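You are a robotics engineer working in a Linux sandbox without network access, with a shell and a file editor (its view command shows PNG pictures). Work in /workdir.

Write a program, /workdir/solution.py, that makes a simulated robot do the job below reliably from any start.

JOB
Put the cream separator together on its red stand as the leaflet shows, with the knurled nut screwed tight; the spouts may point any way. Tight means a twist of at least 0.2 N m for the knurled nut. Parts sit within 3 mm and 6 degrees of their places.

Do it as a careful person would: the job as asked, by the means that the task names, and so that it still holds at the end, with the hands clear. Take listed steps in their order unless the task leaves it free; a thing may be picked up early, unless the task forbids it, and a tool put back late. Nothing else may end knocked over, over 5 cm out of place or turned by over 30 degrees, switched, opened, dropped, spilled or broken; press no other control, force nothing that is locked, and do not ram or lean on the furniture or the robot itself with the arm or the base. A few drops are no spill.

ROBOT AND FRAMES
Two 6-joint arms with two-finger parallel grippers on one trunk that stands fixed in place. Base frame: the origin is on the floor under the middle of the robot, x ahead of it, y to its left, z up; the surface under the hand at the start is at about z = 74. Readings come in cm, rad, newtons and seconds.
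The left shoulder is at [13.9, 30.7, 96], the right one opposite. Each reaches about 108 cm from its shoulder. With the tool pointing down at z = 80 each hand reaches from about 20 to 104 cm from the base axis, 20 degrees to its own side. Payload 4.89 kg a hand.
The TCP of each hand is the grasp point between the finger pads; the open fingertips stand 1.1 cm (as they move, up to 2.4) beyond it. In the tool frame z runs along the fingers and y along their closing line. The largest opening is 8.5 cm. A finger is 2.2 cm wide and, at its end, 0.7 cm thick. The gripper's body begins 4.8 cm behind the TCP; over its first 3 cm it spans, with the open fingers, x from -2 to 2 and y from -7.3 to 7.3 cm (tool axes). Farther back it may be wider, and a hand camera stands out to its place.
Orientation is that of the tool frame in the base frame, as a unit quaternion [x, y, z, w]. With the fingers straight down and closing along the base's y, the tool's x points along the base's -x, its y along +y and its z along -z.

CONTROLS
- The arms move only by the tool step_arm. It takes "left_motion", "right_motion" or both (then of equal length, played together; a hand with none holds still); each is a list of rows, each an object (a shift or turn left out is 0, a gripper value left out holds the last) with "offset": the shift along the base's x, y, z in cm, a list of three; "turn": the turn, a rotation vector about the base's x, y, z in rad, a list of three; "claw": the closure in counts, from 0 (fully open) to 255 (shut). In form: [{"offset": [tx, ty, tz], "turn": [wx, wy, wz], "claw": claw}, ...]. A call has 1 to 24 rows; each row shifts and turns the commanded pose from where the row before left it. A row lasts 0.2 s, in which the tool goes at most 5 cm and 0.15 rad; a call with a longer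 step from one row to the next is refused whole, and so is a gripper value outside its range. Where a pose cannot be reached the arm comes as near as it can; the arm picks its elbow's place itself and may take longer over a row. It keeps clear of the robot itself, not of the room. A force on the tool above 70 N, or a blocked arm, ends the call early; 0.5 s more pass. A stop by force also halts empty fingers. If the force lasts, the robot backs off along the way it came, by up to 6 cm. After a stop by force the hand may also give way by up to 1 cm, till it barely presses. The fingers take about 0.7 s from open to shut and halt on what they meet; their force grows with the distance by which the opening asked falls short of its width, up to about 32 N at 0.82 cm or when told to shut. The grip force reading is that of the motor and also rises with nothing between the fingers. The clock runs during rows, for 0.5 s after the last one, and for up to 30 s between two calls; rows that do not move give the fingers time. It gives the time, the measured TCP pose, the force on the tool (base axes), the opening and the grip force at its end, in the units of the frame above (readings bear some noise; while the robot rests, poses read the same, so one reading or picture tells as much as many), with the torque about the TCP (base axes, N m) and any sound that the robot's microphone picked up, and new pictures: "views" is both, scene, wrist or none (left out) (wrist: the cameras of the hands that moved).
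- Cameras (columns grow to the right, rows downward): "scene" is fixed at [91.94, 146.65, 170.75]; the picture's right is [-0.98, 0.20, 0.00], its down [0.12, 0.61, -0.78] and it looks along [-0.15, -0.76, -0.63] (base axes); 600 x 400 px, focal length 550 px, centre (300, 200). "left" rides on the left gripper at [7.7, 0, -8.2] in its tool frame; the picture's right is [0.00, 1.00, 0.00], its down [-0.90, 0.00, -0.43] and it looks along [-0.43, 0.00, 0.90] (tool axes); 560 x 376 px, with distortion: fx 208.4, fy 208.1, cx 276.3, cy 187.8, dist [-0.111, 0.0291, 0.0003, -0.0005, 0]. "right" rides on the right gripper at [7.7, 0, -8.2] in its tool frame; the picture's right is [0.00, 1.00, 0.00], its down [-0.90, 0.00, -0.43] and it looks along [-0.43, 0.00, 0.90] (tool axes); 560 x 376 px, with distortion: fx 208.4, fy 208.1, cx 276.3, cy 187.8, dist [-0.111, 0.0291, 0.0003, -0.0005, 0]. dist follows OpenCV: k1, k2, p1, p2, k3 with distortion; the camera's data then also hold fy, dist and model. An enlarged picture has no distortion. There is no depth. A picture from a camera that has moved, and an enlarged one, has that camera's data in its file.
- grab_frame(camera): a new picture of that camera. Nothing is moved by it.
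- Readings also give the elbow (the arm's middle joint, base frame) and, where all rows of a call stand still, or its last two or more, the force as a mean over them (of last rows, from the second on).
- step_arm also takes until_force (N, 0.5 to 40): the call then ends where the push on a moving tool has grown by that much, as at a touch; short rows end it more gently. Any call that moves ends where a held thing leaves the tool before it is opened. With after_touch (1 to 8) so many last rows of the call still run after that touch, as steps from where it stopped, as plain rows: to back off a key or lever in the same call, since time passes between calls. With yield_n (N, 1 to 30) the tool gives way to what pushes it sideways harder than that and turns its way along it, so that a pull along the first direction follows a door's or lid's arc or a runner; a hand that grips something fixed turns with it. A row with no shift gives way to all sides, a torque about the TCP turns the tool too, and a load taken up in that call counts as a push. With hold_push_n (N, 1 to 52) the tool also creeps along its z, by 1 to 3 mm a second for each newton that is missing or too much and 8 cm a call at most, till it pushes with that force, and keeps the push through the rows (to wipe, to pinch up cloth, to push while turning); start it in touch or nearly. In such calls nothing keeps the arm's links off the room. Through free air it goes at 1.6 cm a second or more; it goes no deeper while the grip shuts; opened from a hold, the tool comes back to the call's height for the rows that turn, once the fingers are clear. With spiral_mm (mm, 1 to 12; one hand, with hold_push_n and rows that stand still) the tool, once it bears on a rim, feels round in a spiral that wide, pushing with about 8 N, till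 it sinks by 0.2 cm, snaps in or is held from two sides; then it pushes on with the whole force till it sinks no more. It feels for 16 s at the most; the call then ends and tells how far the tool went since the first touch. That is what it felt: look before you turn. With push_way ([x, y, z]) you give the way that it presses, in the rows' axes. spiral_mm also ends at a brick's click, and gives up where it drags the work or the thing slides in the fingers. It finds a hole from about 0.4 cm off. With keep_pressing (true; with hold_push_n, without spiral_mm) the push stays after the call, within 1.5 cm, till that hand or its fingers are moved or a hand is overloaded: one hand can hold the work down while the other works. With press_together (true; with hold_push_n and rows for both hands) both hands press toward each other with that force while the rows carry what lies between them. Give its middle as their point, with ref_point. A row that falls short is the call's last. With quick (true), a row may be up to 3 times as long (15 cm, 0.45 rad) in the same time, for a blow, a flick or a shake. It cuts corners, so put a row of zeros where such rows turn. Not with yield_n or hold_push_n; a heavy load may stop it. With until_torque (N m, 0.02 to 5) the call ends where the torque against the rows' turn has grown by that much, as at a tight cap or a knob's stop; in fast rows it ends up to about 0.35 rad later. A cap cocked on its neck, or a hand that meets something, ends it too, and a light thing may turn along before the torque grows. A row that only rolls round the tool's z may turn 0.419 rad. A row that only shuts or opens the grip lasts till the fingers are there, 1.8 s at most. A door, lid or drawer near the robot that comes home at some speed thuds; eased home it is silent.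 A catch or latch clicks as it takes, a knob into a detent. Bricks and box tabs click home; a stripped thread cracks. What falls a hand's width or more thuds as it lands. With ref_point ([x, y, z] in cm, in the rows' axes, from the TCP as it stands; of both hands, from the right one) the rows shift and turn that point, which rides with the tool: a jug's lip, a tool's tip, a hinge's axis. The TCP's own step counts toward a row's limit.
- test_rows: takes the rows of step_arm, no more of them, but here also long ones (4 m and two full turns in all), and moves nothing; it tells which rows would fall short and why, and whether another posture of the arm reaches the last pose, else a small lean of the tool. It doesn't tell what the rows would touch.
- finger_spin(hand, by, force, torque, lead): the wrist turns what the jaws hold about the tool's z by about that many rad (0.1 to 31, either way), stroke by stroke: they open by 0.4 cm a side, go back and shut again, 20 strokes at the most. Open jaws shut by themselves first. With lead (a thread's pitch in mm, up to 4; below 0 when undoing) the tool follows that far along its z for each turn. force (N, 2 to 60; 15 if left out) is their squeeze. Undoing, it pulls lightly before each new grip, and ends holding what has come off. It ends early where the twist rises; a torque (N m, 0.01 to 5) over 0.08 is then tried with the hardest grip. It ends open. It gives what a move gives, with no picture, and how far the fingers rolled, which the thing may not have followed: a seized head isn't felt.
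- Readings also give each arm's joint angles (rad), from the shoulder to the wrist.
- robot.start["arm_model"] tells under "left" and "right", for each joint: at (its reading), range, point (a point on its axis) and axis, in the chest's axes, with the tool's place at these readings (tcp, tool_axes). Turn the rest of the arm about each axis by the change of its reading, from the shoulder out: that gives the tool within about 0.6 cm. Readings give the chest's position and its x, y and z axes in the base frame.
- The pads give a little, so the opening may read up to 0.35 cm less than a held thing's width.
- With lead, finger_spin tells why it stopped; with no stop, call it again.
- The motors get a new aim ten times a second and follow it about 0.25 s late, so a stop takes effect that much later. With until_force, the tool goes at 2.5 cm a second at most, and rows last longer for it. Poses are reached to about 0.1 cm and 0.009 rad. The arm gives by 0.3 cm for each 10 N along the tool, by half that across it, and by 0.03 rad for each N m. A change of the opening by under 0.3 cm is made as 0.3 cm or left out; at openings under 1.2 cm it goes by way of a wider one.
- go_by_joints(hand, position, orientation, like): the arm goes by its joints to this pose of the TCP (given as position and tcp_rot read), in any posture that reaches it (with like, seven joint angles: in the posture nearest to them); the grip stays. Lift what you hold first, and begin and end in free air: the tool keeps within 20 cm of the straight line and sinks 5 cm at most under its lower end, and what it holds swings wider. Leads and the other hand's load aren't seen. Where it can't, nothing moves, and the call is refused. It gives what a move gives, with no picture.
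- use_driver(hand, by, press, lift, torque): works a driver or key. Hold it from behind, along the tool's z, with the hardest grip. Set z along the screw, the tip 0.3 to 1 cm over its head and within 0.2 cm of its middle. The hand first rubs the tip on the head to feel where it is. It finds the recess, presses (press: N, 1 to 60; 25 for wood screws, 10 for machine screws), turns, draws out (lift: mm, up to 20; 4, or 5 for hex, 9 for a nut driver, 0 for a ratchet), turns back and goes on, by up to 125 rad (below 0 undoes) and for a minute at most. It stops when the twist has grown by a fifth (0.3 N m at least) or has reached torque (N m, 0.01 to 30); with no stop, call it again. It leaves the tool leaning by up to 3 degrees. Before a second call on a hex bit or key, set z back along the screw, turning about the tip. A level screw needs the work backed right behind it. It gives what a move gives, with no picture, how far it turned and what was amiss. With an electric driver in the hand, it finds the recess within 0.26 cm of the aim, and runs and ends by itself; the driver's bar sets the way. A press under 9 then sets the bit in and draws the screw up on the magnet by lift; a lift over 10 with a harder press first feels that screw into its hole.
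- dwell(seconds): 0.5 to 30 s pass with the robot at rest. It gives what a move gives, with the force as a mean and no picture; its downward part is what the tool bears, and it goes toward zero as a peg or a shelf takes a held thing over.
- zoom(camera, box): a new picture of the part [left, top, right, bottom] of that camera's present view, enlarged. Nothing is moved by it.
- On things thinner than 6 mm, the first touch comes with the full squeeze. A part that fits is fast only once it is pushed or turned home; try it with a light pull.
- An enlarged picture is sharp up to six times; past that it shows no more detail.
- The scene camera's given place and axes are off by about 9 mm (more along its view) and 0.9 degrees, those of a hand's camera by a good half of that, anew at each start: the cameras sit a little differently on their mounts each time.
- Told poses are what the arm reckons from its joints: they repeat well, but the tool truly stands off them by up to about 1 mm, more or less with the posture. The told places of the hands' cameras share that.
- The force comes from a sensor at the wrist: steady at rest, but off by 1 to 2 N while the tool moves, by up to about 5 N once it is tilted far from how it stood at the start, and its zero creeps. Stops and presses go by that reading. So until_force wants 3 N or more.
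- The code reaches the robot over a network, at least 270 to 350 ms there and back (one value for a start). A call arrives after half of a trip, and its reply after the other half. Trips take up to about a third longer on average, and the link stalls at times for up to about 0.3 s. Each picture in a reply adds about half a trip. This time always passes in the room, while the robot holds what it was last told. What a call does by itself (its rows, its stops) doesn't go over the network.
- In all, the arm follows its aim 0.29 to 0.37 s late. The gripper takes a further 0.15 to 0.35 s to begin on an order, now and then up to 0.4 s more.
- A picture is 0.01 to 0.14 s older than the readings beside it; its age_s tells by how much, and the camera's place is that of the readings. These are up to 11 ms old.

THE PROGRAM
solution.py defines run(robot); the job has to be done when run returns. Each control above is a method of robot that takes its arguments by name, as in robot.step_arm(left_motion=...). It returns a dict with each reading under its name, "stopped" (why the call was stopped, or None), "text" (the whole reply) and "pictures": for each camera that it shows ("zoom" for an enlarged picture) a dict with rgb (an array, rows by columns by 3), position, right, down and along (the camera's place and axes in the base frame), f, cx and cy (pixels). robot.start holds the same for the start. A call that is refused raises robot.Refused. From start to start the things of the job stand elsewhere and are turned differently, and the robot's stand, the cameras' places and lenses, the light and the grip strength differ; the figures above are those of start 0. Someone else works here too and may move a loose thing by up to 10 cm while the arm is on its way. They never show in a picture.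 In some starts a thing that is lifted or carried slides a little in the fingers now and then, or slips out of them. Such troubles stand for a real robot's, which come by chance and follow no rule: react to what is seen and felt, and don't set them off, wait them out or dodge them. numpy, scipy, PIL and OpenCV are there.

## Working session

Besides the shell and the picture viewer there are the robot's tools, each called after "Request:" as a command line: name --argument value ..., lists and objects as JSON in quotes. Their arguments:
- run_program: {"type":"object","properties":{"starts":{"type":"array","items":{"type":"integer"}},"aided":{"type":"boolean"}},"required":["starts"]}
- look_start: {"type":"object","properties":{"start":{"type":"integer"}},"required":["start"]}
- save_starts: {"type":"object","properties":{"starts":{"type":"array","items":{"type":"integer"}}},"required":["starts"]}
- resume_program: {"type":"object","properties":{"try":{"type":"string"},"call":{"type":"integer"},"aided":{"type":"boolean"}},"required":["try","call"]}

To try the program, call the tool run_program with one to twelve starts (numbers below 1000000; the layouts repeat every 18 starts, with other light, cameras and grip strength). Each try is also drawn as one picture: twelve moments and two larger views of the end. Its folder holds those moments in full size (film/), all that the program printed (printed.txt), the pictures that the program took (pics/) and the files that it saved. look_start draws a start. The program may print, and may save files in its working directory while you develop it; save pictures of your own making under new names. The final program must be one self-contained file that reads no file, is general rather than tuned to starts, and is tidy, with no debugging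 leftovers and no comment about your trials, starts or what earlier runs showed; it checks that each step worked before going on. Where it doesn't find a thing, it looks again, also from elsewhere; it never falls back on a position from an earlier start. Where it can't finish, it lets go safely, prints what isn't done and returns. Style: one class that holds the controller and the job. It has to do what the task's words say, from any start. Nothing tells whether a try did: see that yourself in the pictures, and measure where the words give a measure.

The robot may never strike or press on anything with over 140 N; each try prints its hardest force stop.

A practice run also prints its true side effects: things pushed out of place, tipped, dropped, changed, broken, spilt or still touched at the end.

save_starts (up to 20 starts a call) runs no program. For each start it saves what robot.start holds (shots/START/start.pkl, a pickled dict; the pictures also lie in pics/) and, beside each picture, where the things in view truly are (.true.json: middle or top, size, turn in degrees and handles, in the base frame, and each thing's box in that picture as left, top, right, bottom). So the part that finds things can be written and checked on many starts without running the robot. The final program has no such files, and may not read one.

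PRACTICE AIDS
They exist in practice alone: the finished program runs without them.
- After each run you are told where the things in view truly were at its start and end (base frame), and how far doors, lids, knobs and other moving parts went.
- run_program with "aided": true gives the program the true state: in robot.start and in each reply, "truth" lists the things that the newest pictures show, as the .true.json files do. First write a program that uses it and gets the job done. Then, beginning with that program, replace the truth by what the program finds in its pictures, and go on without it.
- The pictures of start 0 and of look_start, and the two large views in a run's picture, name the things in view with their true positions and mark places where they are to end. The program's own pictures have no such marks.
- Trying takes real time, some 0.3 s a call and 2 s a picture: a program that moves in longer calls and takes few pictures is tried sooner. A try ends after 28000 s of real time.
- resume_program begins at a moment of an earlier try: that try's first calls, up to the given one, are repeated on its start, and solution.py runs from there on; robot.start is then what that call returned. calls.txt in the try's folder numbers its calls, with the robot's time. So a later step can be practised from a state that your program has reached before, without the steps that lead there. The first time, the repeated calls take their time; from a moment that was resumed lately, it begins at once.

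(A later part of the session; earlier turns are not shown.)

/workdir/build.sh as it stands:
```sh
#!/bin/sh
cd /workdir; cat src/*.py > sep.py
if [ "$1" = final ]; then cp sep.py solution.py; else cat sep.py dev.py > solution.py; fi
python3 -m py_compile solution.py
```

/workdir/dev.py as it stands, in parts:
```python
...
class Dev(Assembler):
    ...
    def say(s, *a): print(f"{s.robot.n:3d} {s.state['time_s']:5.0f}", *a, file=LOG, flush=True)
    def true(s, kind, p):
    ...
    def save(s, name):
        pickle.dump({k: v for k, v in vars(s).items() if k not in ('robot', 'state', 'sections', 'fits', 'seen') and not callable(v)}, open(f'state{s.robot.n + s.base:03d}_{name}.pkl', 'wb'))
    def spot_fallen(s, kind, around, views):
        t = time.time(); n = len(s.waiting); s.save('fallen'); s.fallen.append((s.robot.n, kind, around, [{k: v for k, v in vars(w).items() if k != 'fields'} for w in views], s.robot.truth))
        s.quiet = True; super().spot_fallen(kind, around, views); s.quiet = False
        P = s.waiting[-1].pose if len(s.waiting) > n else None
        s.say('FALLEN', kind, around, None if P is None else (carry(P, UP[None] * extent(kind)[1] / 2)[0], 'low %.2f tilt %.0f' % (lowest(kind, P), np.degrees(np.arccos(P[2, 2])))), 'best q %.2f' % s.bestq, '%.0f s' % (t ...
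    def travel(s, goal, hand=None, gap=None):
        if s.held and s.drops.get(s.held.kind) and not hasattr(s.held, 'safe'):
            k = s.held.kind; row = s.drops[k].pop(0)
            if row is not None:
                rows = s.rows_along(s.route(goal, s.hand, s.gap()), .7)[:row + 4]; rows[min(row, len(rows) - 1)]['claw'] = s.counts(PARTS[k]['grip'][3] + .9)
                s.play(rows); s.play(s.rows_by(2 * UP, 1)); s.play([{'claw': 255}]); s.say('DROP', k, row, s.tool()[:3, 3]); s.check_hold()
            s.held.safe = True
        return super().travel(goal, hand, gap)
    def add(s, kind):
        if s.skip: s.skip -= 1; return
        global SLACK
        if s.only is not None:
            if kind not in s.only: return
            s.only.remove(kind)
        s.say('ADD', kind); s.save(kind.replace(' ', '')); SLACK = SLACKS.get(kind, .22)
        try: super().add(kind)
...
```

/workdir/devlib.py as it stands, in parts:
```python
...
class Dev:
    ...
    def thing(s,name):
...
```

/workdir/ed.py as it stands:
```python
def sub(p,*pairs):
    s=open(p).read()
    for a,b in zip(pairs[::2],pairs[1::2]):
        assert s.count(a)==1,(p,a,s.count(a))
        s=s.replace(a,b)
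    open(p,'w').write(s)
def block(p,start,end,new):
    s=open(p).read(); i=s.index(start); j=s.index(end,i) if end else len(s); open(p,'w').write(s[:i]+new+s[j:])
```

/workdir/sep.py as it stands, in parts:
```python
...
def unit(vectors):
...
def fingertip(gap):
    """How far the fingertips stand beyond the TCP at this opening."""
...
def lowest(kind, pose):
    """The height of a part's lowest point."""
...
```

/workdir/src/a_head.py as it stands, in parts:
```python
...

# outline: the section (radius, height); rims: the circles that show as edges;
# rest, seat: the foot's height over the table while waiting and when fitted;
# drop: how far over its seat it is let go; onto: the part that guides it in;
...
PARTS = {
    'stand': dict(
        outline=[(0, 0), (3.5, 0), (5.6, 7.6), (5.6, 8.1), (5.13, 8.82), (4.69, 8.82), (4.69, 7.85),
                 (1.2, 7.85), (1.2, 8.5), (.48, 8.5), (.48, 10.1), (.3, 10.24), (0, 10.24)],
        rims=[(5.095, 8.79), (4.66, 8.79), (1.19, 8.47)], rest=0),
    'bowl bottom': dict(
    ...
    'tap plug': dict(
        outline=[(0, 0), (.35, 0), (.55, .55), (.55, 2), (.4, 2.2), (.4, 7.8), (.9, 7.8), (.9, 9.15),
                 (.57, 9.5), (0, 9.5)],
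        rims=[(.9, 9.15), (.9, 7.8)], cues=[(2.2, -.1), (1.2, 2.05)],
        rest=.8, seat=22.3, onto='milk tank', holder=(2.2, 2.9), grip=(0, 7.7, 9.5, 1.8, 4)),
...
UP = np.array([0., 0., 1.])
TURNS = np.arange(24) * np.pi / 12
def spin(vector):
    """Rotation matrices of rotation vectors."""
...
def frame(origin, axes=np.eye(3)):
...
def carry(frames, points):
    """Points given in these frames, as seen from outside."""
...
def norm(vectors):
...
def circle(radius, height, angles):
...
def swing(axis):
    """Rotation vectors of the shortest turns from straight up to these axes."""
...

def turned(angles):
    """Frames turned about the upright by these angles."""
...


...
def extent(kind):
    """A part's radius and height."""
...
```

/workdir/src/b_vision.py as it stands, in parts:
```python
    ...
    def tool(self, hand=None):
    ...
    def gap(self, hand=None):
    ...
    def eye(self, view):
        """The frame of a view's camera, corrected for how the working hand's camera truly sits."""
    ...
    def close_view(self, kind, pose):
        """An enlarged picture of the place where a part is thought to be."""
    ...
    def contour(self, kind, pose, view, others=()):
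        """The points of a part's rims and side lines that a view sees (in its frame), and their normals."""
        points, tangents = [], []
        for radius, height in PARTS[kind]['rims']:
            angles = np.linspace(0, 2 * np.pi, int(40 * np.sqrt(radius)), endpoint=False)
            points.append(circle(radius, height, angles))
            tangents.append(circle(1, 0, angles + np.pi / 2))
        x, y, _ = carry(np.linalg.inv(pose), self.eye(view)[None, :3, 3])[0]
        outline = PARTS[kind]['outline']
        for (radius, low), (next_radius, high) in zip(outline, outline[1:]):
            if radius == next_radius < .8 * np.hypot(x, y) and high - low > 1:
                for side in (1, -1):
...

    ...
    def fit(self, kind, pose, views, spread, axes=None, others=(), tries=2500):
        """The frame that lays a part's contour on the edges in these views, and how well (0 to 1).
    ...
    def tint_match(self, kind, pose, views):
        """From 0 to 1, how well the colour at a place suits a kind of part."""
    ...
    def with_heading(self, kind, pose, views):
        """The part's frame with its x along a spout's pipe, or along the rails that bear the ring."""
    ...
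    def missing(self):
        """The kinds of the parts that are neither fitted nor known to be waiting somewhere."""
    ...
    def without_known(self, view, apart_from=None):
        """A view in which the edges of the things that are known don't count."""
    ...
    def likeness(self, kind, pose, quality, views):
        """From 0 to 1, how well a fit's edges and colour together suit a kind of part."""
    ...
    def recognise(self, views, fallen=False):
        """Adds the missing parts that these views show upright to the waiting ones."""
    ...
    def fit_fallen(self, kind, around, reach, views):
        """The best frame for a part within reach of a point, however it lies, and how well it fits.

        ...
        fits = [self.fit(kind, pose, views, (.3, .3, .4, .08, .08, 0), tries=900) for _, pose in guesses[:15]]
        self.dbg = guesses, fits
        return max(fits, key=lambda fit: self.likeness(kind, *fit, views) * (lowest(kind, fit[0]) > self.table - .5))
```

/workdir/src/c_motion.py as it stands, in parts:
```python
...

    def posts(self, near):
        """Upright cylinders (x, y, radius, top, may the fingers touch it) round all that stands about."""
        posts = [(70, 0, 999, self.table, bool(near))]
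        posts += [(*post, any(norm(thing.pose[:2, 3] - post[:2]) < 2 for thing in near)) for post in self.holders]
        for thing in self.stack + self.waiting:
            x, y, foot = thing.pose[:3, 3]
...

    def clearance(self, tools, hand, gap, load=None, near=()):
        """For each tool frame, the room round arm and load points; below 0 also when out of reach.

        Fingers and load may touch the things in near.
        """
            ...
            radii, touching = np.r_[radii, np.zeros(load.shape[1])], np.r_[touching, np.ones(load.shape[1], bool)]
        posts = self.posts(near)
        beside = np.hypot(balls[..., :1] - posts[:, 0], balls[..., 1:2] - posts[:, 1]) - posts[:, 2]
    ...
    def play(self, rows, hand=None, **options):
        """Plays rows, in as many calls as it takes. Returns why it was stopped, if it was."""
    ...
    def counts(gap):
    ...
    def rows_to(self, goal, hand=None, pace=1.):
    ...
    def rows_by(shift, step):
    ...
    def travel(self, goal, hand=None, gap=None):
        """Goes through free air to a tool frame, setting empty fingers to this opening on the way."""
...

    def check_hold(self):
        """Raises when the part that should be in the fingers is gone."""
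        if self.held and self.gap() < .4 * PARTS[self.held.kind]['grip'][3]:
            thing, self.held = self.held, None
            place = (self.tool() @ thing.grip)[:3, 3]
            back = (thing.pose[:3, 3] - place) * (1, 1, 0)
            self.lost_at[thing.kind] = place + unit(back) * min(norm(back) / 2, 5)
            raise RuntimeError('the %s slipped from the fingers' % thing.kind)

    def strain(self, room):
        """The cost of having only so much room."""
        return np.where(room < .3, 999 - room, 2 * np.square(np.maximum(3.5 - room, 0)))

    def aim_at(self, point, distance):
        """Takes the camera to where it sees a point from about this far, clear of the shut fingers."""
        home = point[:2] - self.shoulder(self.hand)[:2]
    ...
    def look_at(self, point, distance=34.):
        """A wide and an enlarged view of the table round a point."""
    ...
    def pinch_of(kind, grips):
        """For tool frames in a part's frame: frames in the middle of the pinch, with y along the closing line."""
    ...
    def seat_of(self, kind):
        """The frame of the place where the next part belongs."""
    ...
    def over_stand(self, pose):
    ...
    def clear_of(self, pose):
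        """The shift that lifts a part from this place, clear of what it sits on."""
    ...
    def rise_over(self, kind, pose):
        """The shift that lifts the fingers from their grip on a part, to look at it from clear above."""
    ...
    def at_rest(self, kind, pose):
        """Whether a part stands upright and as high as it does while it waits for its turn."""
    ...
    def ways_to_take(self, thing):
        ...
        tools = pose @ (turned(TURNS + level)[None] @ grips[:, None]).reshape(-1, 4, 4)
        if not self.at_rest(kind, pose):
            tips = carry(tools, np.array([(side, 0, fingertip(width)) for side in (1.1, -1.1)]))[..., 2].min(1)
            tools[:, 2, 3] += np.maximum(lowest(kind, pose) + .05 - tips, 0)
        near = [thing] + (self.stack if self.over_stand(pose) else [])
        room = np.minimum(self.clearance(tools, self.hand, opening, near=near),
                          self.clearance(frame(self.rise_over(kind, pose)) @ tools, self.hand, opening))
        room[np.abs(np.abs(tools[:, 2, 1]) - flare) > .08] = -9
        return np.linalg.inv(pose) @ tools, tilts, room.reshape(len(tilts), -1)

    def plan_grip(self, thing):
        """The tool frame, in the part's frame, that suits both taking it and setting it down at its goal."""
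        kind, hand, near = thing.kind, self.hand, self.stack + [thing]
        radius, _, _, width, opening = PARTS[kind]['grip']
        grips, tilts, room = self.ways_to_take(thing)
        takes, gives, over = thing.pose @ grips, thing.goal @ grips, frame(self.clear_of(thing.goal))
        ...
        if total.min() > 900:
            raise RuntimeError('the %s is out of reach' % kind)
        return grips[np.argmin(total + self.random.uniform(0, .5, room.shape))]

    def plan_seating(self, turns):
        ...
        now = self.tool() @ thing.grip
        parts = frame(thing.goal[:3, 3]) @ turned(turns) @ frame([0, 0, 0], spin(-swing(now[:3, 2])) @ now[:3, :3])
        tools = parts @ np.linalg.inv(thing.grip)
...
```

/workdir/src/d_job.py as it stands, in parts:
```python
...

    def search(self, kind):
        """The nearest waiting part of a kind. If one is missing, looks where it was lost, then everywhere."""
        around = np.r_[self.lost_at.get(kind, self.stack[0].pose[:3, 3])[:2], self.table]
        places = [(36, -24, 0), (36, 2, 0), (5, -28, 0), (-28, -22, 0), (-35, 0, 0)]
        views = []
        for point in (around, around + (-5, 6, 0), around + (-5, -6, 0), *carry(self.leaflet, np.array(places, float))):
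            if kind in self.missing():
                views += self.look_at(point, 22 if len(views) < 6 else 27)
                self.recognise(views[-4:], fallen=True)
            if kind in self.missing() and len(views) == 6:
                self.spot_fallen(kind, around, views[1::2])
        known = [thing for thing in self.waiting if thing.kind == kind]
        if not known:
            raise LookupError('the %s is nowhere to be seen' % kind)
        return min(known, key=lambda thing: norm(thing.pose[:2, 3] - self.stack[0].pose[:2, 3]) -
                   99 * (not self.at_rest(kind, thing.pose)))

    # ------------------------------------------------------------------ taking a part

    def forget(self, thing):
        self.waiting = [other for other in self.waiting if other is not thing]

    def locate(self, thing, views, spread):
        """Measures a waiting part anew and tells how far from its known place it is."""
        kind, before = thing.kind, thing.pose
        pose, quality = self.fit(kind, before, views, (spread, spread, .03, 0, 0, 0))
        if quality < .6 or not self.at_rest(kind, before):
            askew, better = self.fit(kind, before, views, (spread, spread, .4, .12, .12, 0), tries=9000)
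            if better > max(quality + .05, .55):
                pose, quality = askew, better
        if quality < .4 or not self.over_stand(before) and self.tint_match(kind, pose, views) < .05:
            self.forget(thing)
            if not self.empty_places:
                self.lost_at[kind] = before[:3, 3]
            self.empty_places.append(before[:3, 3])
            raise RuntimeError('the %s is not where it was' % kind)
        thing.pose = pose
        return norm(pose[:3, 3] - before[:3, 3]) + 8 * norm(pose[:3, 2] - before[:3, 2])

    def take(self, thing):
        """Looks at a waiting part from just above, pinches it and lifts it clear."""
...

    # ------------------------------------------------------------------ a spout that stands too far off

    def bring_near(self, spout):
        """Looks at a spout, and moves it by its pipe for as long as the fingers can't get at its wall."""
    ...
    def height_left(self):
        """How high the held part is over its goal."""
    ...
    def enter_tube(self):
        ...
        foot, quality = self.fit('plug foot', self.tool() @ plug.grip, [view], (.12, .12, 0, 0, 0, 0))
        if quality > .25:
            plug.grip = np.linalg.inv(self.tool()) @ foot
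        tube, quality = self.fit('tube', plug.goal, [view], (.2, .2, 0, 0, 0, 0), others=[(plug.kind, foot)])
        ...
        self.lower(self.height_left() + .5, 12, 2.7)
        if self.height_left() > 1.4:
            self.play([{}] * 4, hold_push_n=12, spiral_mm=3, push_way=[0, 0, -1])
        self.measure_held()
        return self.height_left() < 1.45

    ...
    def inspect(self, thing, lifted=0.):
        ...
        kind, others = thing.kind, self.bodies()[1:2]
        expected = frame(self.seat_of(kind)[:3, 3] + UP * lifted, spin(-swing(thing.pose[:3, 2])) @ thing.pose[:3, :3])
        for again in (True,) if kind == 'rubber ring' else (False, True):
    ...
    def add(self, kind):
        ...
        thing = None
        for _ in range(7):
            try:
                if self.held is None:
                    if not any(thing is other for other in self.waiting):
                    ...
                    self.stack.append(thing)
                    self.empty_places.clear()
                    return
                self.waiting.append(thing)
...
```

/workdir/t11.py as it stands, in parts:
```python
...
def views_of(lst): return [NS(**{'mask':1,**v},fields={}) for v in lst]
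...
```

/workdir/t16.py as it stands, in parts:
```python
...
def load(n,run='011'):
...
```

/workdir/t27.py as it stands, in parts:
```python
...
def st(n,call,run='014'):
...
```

View /workdir/tmp/a.png

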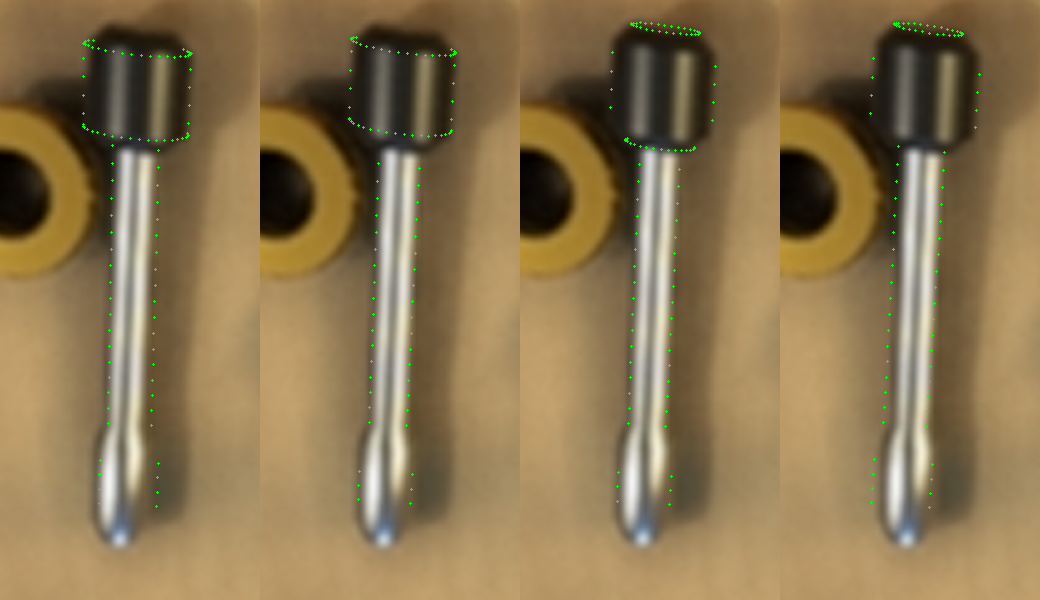

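```bash
cd /workdir; python3 - <<'E'
from ed import *
sub('src/a_head.py',
"""(.4, 2.2), (.4, 7.8), (.9, 7.8), (.9, 9.15),
                 (.57, 9.5), (0, 9.5)],
        rims=[(.9, 9.15), (.9, 7.8)], cues""","""(.4, 2.2), (.4, 7.6), (.6, 7.6), (.9, 7.8),
                 (.9, 9.15), (.57, 9.5), (0, 9.5)],
        rims=[(.9, 9.15), (.9, 7.8)], side_rims=[(.57, 9.5), (.6, 7.6)], cues""",
"# outline: the section (radius, height); rims: the circles that show as edges;\n",
"# outline: the section (radius, height); rims: the circles that show as edges, side_rims: from the side;\n")
sub('src/b_vision.py',
"""        points, tangents = [], []
        for radius, height in PARTS[kind]['rims']:
""","""        part, points, tangents = PARTS[kind], [], []
        x, y, z = carry(np.linalg.inv(pose), self.eye(view)[None, :3, 3])[0]
        from_side = 'side_rims' in part and np.hypot(x, y) > 1.5 * abs(z - extent(kind)[1])
        for radius, height in part['side_rims' if from_side else 'rims']:
""",
"""        x, y, _ = carry(np.linalg.inv(pose), self.eye(view)[None, :3, 3])[0]
        outline = PARTS[kind]['outline']
        for (radius, low), (next_radius, high) in zip(outline, outline[1:]):
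""","""        for (radius, low), (next_radius, high) in zip(part['outline'], part['outline'][1:]):
""",
"        self.dbg = guesses, fits\n","")
block('src/d_job.py','    def search(','    # ------------------------------------------------------------------ a spout that','''    def search(self, kind):
        """The nearest waiting part of a kind. If one is missing, looks where it was lost, then everywhere."""
        around = np.r_[self.lost_at.get(kind, self.stack[0].pose[:3, 3])[:2], self.table]
        places = [(36, -24, 0), (36, 2, 0), (5, -28, 0), (-28, -22, 0), (-35, 0, 0)]
        views = []
        for point in (around, around + (-5, 6, 0), around + (-5, -6, 0), *carry(self.leaflet, np.array(places, float))):
            if kind in self.missing():
                views += self.look_at(point, 22 if len(views) < 6 else 27)
                self.recognise(views[-4:], fallen=True)
        for point in (around, *self.empty_places[::-1][:2]):
            if kind in self.missing():
                self.spot_fallen(kind, np.r_[point[:2], self.table])
        known = [thing for thing in self.waiting if thing.kind == kind]
        if not known:
            doubted, self.empty_places = self.empty_places, []
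            raise (RuntimeError if doubted else LookupError)('the %s is nowhere to be seen' % kind)
        return min(known, key=lambda thing: norm(thing.pose[:2, 3] - self.stack[0].pose[:2, 3]) -
                   99 * (not self.at_rest(kind, thing.pose)))

    def spot_fallen(self, kind, around):
        """Looks at a place from three sides and adds a part that lies near it to the waiting ones."""
        views = [self.without_known(self.look_at(around + shift, 22)[1]) for shift in circle(6, 0, TURNS[4::8])]
        pose, quality = self.fit_fallen(kind, around, 11, views)
        if self.likeness(kind, pose, quality, views) > .35:
            self.waiting.append(SimpleNamespace(kind=kind, pose=self.with_heading(kind, pose, views)))

    # ------------------------------------------------------------------ taking a part

    def forget(self, thing):
        self.waiting = [other for other in self.waiting if other is not thing]

    def doubt(self, thing, reason):
        """Drops what is known of a waiting part, so that it is searched for, and raises."""
        self.forget(thing)
        self.lost_at.setdefault(thing.kind, thing.pose[:3, 3])
        self.empty_places.append(thing.pose[:3, 3])
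        raise RuntimeError('the %s is %s' % (thing.kind, reason))

    def locate(self, thing, views, spread):
        """Measures a waiting part anew and tells how far from its known place it is."""
        kind, before, height = thing.kind, thing.pose, extent(thing.kind)[1]
        resting, on_table = self.at_rest(kind, before), not self.over_stand(before)
        pose, quality = self.fit(kind, before, views, (spread, spread, .03, 0, 0, 0))
        if quality < .6 or not resting:
            fits = [self.fit(kind, before, views, (spread, spread, .4, .12, .12, 0), tries=9000)]
            if on_table and not resting and fits[0][1] < .75:
                fits.append(self.fit_fallen(kind, carry(before, UP[None] * height / 2)[0], 2.4, views))
            askew, better = max(fits, key=lambda fit: fit[1])
            if better > max(quality + .05, .55):
                pose, quality = askew, better
        if quality < .4 or quality < .6 and on_table and self.tint_match(kind, pose, views) < .05:
            self.doubt(thing, 'not where it was')
        for level in self.table + np.array([0, PARTS[kind]['rest']]):
            if pose[2, 2] > np.cos(.08) and .1 < abs(pose[2, 3] - level) < .5:
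                pose = self.fit(kind, frame([*pose[:2, 3], level], upright(pose)), views, (.2, .2, 0, 0, 0, 0))[0]
        if not resting:
            pose = self.with_heading(kind, pose, views)
        if kind not in self.missing():
            self.lost_at.pop(kind, None)
        thing.pose = pose
        return norm(pose[:3, 3] - before[:3, 3]) + 8 * norm(pose[:3, :3] - before[:3, :3]).max()

    def take(self, thing):
        """Looks at a waiting part from just above, pinches it and lifts it clear."""
        kind = thing.kind
        width, opening = PARTS[kind]['grip'][3:]
        for _ in range(3):
            if 'pipe' in PARTS[kind]:
                self.bring_near(thing)
            grip, rise = self.plan_grip(thing), self.rise_over(kind, thing.pose)
            self.travel(frame(rise) @ thing.pose @ grip, gap=opening)
            if self.locate(thing, [self.close_view(kind, thing.pose)], .5) < 1:
                break
        pose = thing.pose
        goal = pose @ grip
        self.play(self.rows_to(frame(rise) @ goal, pace=.5))
        if self.play(self.rows_by(goal[:3, 3] - self.tool()[:3, 3], 1.5), until_force=8):
            if self.tool()[2, 3] > goal[2, 3] + .25:
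                self.play(self.rows_by(rise, 3))
                self.unreached.append(goal)
                raise RuntimeError('the fingers met something over the %s' % kind)
        back = np.linalg.inv(self.tool())
        pinch = pose @ self.pinch_of(kind, grip[None])[0]
        self.play([{'claw': self.counts(width - 1)}])
        if not max(.5 * width - .1, width - .6) < self.gap() < width + .45:
            self.release(opening, rise)
            raise RuntimeError('the fingers did not close on the %s' % kind)
        self.forget(thing)
        thing.grip, thing.pinch, self.held = back @ pose, back @ pinch, thing
        self.play([{'claw': 255, **row} for row in self.rows_by(self.clear_of(pose), 1.5)])
        self.check_hold()

    def release(self, opening, shift, hand=None):
        if (hand or self.hand) == self.hand:
            self.held = None
        self.play([{'claw': self.counts(opening)}, {}] + self.rows_by(shift, 2.5), hand)

''')
sub('src/a_head.py','def turned(angles):','''def upright(pose):
    """A frame's axes after the shortest turn that sets it upright."""
    return spin(-swing(pose[:3, 2])) @ pose[:3, :3]


def turned(angles):''')
sub('src/c_motion.py',"frame([0, 0, 0], spin(-swing(now[:3, 2])) @ now[:3, :3])","frame([0, 0, 0], upright(now))")
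sub('src/d_job.py',"spin(-swing(thing.pose[:3, 2])) @ thing.pose[:3, :3])","upright(thing.pose))")
E
grep -h -A2 "play . 1 " runs/013_start2[2-5]/log.txt | grep "play . 1 " | awk '{for(i=1;i<=NF;i++) if($i=="gap") printf "%s ", $(i+1)}' | tr ' ' '\n' | sort -n | uniq -c | awk '{printf "%s(%s) ",$2,$1}'
```

```text
0.3(1) 0.32(1) 0.41(2) 0.48(1) 0.52(1) 0.53(2) 0.6(3) 0.64(3) 0.67(1) 0.68(1) 0.76(5) 1.36(3) 1.37(1) 1.53(1) 1.56(2) 1.6(3) 1.79(1) 1.8(2) 1.81(3) 2.16(3) 2.32(1) 2.83(1) 2.88(5) 2.89(1) 2.92(4) 2.93(3) 2.95(3) 2.96(11) 3.0(8) 3.08(1) 3.12(1) 3.15(2) 5.66(2) 5.68(2) 5.71(4) 5.72(2) 5.74(1) 5.75(3) 5.76(3) 5.78(2) 5.8(1) 7.14(1) 7.15(1) 7.16(2) 
```

```bash
cd /workdir; python3 - <<'E'
from ed import *
sub('src/d_job.py',
"""            if self.locate(thing, [self.close_view(kind, thing.pose)], .5) < 1:
                break
        pose = thing.pose
""","""            if self.locate(thing, [self.close_view(kind, thing.pose)], .5) < 1:
                break
        else:
            self.doubt(thing, 'not clearly seen')
        pose = thing.pose
""",
"""                    self.empty_places.clear()
""","""                    self.empty_places, self.unreached = [], []
""",
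"        for _ in range(7):\n            try:\n                if self.held is None:","        for _ in range(8):\n            try:\n                if self.held is None:",
"""        if quality > .25:
            plug.grip""","""        if quality > .2:
            plug.grip""",
"if self.height_left() > 1.4:","if self.height_left() > 1.55:",
"return self.height_left() < 1.45","return self.height_left() < 1.55")
block('src/c_motion.py','    def check_hold(','    def strain(','''    def check_hold(self):
        """Raises when the part that should be in the fingers is gone, and notes where to look for it."""
        thing = self.held
        if thing is None or self.gap() > max(np.multiply(PARTS[thing.kind]['grip'][3], (.4, 1)) - (0, .9)):
            return
        self.held = None
        pose = self.tool() @ thing.grip
        back = (thing.pose - pose)[:3, 3] * (1, 1, 0)
        self.lost_at[thing.kind] = pose[:3, 3] + unit(back) * min(norm(back) / 2, 5)
        if self.over_stand(pose):
            thing.pose = frame(self.seat_of(thing.kind)[:3, 3], upright(pose))
            self.waiting.append(thing)
        raise RuntimeError('the %s slipped from the fingers' % thing.kind)

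''')
sub('src/c_motion.py',
"""    def posts(self, near):
""","""    def posts(self, near, holders):
""",
"""        posts += [(*post, any(norm(thing.pose[:2, 3] - post[:2]) < 2 for thing in near)) for post in self.holders]
""","""        posts += [(*post, any(norm(thing.pose[:2, 3] - post[:2]) < holders for thing in near)) for post in self.holders]
""",
"def clearance(self, tools, hand, gap, load=None, near=()):","def clearance(self, tools, hand, gap, load=None, near=(), holders=2):",
"Fingers and load may touch the things in near.","Fingers and load may touch the things in near, and the holders within that distance of them.",
"posts = self.posts(near)","posts = self.posts(near, holders)",
"""        if not self.at_rest(kind, pose):
            tips = carry(tools, np.array([(side, 0, fingertip(width)) for side in (1.1, -1.1)]))[..., 2].min(1)
            tools[:, 2, 3] += np.maximum(lowest(kind, pose) + .05 - tips, 0)
        near = [thing] + (self.stack if self.over_stand(pose) else [])
        room = np.minimum(self.clearance(tools, self.hand, opening, near=near),
                          self.clearance(frame(self.rise_over(kind, pose)) @ tools, self.hand, opening))
        room[np.abs(np.abs(tools[:, 2, 1]) - flare) > .08] = -9
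""","""        near = [thing] + (self.stack if self.over_stand(pose) else [])
        if self.at_rest(kind, pose):
            room = self.clearance(tools, self.hand, opening, near=near)
        else:
            tips = carry(tools, np.array(list(itertools.product((1.1, -1.1), (width / 2, -width / 2), [fingertip(width)]))))
            tools[:, 2, 3] += np.maximum(max(lowest(kind, pose), self.table) - .1 - tips[..., 2].min(1), 0)
            room, lenient = (self.clearance(tools, self.hand, opening, near=near, holders=reach) for reach in (2, 12))
            room = np.maximum(room, np.minimum(lenient, 1 + room / 6))
        room = np.minimum(room, self.clearance(frame(self.rise_over(kind, pose)) @ tools, self.hand, opening))
        room[np.abs(np.abs(tools[:, 2, 1]) - flare) > (.35 if kind == 'rubber ring' else .08)] = -9
""",
"""            raise RuntimeError('the %s is out of reach' % kind)
""","""            self.doubt(thing, 'out of reach')
""")
sub('dev.py',
"""    def spot_fallen(s, kind, around, views):
        t = time.time(); n = len(s.waiting); s.save('fallen'); s.fallen.append((s.robot.n, kind, around, [{k: v for k, v in vars(w).items() if k != 'fields'} for w in views], s.robot.truth))
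        s.quiet = True; super().spot_fallen(kind, around, views); s.quiet = False
        P = s.waiting[-1].pose if len(s.waiting) > n else None
        s.say('FALLEN', kind, around, None if P is None else (carry(P, UP[None] * extent(kind)[1] / 2)[0], 'low %.2f tilt %.0f' % (lowest(kind, P), np.degrees(np.arccos(P[2, 2])))), 'best q %.2f' % s.bestq, '%.0f s' % (time.time() - t), s.true(kind, around)); s.bestq = 0
""","""    def fit_fallen(s, kind, around, reach, views):
        s.save('fallen'); s.fallen.append((s.robot.n, kind, around, [{k: v for k, v in vars(w).items() if k not in ('fields', 'mask')} for w in views], s.robot.truth))
        s.quiet = True; P, q = super().fit_fallen(kind, around, reach, views); s.quiet = False
        s.say('FALLEN', kind, around[:2], reach, carry(P, UP[None] * extent(kind)[1] / 2)[0], 'low %.2f tilt %.0f q %.2f like %.2f' % (lowest(kind, P), np.degrees(np.arccos(P[2, 2])), q, s.likeness(kind, P, q, views)), s.true(kind, P[:3, 3]))
        return P, q
""")
E
./build.sh; python3 mock.py 0 2>&1 | tail -5; cat mock.py | head -50
```

```text
Trying again: the fingers did not close on the bowl bottom
Trying again: the fingers did not close on the bowl bottom
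Trying again: the fingers did not close on the bowl bottom
Not finished: the bowl bottom could not be fitted. Not fitted: bowl bottom, rubber ring, skimming disc, skimming disc, skimming disc, skimming disc, skimming disc, necked disc, bowl hood, knurled nut, skim milk spout, cream spout, float chamber, float, milk tank, tap plug.
0 t=130 calls=43 cpu=1 
"""kinematic stand-in for planner debugging: vision answers from truth"""
from vt import *
class Refused(Exception): pass
class Mock:
    Refused=Refused
    def __init__(s,n):
        s.start=pickle.load(open(f'shots/{n}/start.pkl','rb')); s.st={k:v for k,v in s.start.items()}; s.t=0; s.A=None; s.calls=0; s.minroom=[]
    def step_arm(s,until_force=None,until_torque=None,hold_push_n=None,spiral_mm=None,push_way=None,**k):
        (h,rows),=k.items(); h=h.split('_')[0]; A=s.A; assert 0<len(rows)<=24; s.st=dict(s.st); s.st['stopped']=None; s.t+=.9; s.calls+=1
        T=frame(s.st[h+'_position'],Rotation.from_quat(s.st[h+'_tcp_rot']).as_matrix())
        for r in rows:
            o,w=np.array(r.get('offset',[0,0,0])),np.array(r.get('turn',[0,0,0.]))
            assert norm(o)<=5 and (norm(w)<=.15 or (norm(o)==0 and norm(w)<.419)),r
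            T=frame(T[:3,3]+o,spin(w)@T[:3,:3]); s.t+=max(.2,norm(o)/2.5 if until_force else 0)
            if A.arm(T[None],h,0)[2][0]<-1: print('   UNREACH',h,T[:3,3],A.arm(T[None],h,0)[2])
            if 'claw' in r:
                s.st[h+'_finger_gap']=max(8.5*(1-r['claw']/255),s.width if r['claw']==255 and len(rows)==1 else 0); s.t+=1 if len(r)==1 else 0
            if until_force in (5,12) and A.held and (T@A.held.grip)[2,3]<A.held.goal[2,3]+(.85 if 'nut' in A.held.kind else 0): s.st['stopped']='force'; break
            if until_torque:
                s.rolled+=norm(w)
                if s.rolled>33: s.st['stopped']='torque'; break
        s.st[h+'_position']=T[:3,3]; s.st[h+'_tcp_rot']=Rotation.from_matrix(T[:3,:3]).as_quat(); return s.st
    def zoom(s,camera,box): s.t+=.6; return {'pictures':{'zoom':s.start['pictures'][camera]}}
    def grab_frame(s,camera): s.t+=.6; return s.start
class M(Assembler):
    def spot_stand(s,v): return np.array([72.55,-26.1,74] if s.B else [69.65,32.95,74]),2
    def find_leaflet(s,v): s.leaflet=frame([74+s.j*.5,-41.5+s.j*.6,74])@turned(3.125) if s.B else frame([82+s.j*.7,23.3+s.j*.7,74])@turned(-2.356)
    def calibrate(s,v): return True
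    def recognise(s,v,fallen=False):
        s.waiting=[NS(kind=k,pose=frame(p)@turned(a-(1.57 if 'ring' in k else 0))) for k,p,a in s.T]
    def fit(s,kind,pose,*a,**k): return pose,.9
    def tint_match(s,*a): return 1
    def shows_rubber(s,*a): return True
    def twist_home(s,*a): return True
    def drag(s,sp,p): s.robot.width=1.4; a=sp.pose[:3,3].copy(); r=s.pipe_pinch(sp,sp.pose)[1]; super().drag(sp,p); s.note.append(f"DRAG r{r:.1f} t{p[:3,2].round(2)} {a[:2].round(1)}->{sp.pose[:2,3].round(1)} wall{s.ways_to_take(sp)[2].max():.1f}")
    def swing_pipe(s,sp): super().swing_pipe(sp); s.note.append(f"SWING ->{np.degrees(np.arctan2(*sp.pose[1::-1,0])):.0f}")
    def plan_sweep(s,sp,pts):
        w=super().plan_sweep(sp,pts)
        if w is not None: s.note.append(f'sweep r{s.room_without(sp,w,1.8).round(1)} t{w[:,:2,2].round(2).tolist()} yaw{s.poses_of(w,s.hand)[:,3].round(1)}')
        return w
    def with_heading(s,k,p,v): return p
    def take(s,t): s.robot.width=PARTS[t.kind]['grip'][3]; super().take(t); q=s.poses_of(s.tool()[None],s.hand)[0]; s.note.append(f"{t.kind[:8]} y{q[3]:.1f} t{-q[5]:.1f} r{s.clearance(frame(-3*UP)@s.tool()[None],s.hand,2,near=s.waiting[:0]+[t])[0]:.1f}")
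    def hold_hood(s,t):
        s.robot.width=7.2; super().hold_hood(t); s.robot.width=2.95; s.robot.rolled=0; q=s.poses_of(s.tool(s.helper)[None],s.helper)[0]; s.note.append(f"HOLD y{q[3]:.2f} t{-q[5]:.1f} r{s.clearance(s.tool(s.helper)[None],s.helper,8,near=s.stack)[0]:.1f}")
    def roll_rows(s,a,st):
        if a>0 and not s.note[-1].startswith('str'): s.note.append(f'stroke {a:.1f}')
        return super().roll_rows(a,st)
if __name__=='__main__':
  for n in map(int,sys.argv[1:]):
    r=Mock(n); A=M(r); r.A=A; A.B=n in(3,4,7); A.T=truth(n); A.note=[]; A.j=(n%3-1)*2; t0=time.time(); r.width=0
```

```bash
cd /workdir; python3 - <<'E'
from ed import *
sub('src/c_motion.py',"""        if self.over_stand(pose):
            thing.pose = frame(self.seat_of(thing.kind)[:3, 3], upright(pose))
""","""        if norm((thing.goal - pose)[:2, 3]) < 4:
            thing.pose = frame(thing.goal[:3, 3], upright(pose))
""")
sub('mock.py',"s.width if r['claw']==255 and len(rows)==1 else 0)","s.width if len(rows)==1 or A.held else 0)")
E
./build.sh; python3 mock.py 0 2>&1 | tail -3 | cut -c1-900
cat > t30.py <<'E'
from t27 import *
# replay the survey's recognise with the masks
import glob
for d in sorted(glob.glob('runs/013_start*')+glob.glob('runs/021_start*'))[int(sys.argv[1])::2]:
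    run,n=d[5:8],int(d.split('start')[1]); A=st(n,40,run); old={(t.kind,round(t.pose[0,3]),round(t.pose[1,3])):t for t in A.waiting}
    S=pickle.load(open(d+'/seen.pkl','rb')); A.waiting=[]; A.recognise(views_of(S[0]))
    bad=[t.kind for t in A.waiting if min(norm(t.pose[:2,3]-o.pose[:2,3]) for o in old.values() if o.kind==t.kind)>.5]
    print(d,'missing',A.missing(),'differs',bad,flush=True)
E
python3 t30.py 0 > tmp/o1 2>&1 & sleep 3; python3 t30.py 1 > tmp/o2 2>&1; wait; cat tmp/o1 tmp/o2; grep -h -m1 recognise runs/013_start*/log.txt runs/021_start*/log.txt | sed 's/.*MISSING//' | sort | uniq -c
```

```text
The separator is put together.
0 t=574 calls=164 cpu=9 bowl bot y-0.7 t-0.0 r6.8|rubber r y0.8 t-0.8 r1.6|skimming y0.0 t-0.0 r3.9|skimming y0.3 t-0.0 r4.2|skimming y0.0 t-0.0 r3.8|skimming y0.3 t-0.0 r4.3|skimming y-0.3 t-0.0 r4.2|necked d y-0.3 t-0.0 r5.6|bowl hoo y0.0 t-0.0 r3.2|knurled  y0.5 t-0.0 r4.2|HOLD y0.00 t1.2 r1.0|stroke 5.9|skim mil y-2.4 t-0.8 r6.9|cream sp y-0.1 t-0.0 r5.1|float ch y-0.1 t-0.0 r4.6|float y-0.5 t-0.0 r1.6|milk tan y-0.5 t-0.0 r12.4|tap plug y-0.6 t-0.0 r9.5
runs/013_start18 missing [] differs []
runs/013_start21 missing [] differs []
runs/013_start23 missing [] differs []
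runs/013_start25 missing [] differs []
runs/013_start32 missing [] differs []
runs/013_start34 missing [] differs []
runs/021_start12 missing [] differs []
runs/021_start36 missing [] differs []
Traceback (most recent call last):
  File "/workdir/t30.py", line 7, in <module>
    bad=[t.kind for t in A.waiting if min(norm(t.pose[:2,3]-o.pose[:2,3]) for o in old.values() if o.kind==t.kind)>.5]
                                      ~~~^^^^^^^^^^^^^^^^^^^^^^^^^^^^^^^^^^^^^^^^^^^^^^^^^^^^^^^^^^^^^^^^^^^^^^^^^
ValueError: min() iterable argument is empty
runs/013_start20 missing [] differs []
runs/013_start22 missing [] differs []
runs/013_start24 missing [] differs []
runs/013_start27 missing [] differs []
runs/013_start33 missing [] differs []
runs/013_start35 missing [] differs []
runs/021_start27 missing [] differs []
Traceback (most recent call last):
  File "/workdir/t30.py", line 7, in <module>
    bad=[t.kind for t in A.waiting if min(norm(t.pose[:2,3]-o.pose[:2,3]) for o in old.values() if o.kind==t.kind)>.5]
                                      ~~~^^^^^^^^^^^^^^^^^^^^^^^^^^^^^^^^^^^^^^^^^^^^^^^^^^^^^^^^^^^^^^^^^^^^^^^^^
ValueError: min() iterable argument is empty
      1  ['milk tank']
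     23  []
```

```bash
cd /workdir; cat > plan.py <<'E'
RESUME = None
SLACKS = {}
def tweak(which, d):
    d.go_on = True
    low = {0: (0, [0, 1, 2, 1, 6], 0), 2: (2, [2, 1, 7, 0, 3], 2), 6: (4, [4, 0, 1, 2, 5], 4), 8: (5, [5, 1, 2, 0, 1], 1),
           3: (1, [2, 5, 1, 0, 3], 2), 5: (3, [3, 6, 1, 2, 0], 3), 4: (3, [1, 4, 2, 6, 0], 1), 14: (2, [6, 2, 1, 3, 4], 5)}
    if which in low:
        r, ds, nk = low[which]
        d.only = ['bowl bottom', 'rubber ring'] + 5 * ['skimming disc'] + ['necked disc']
        d.drops = {'rubber ring': [r], 'skimming disc': [x for k in ds for x in (k, None)], 'necked disc': [nk]}
    else:
        d.only = ['skim milk spout', 'cream spout', 'float chamber', 'float', 'milk tank', 'tap plug']
        d.drops = {'tap plug': [{9: 5, 10: 6, 11: 4, 7: 5}[which]]}
E
python3 - <<'E'
from ed import *
sub('dev.py',"""            k = s.held.kind; row = s.drops[k].pop(0)
""","""            k = s.held.kind; row = None if k in s.dropped else s.drops[k].pop(0); s.dropped.add(k)
""","        s.say('ADD', kind);","        s.dropped = set(); s.say('ADD', kind);")
sub('plan.py',"[x for k in ds for x in (k, None)]","ds")
E
./build.sh
```

```text
(no output)
```

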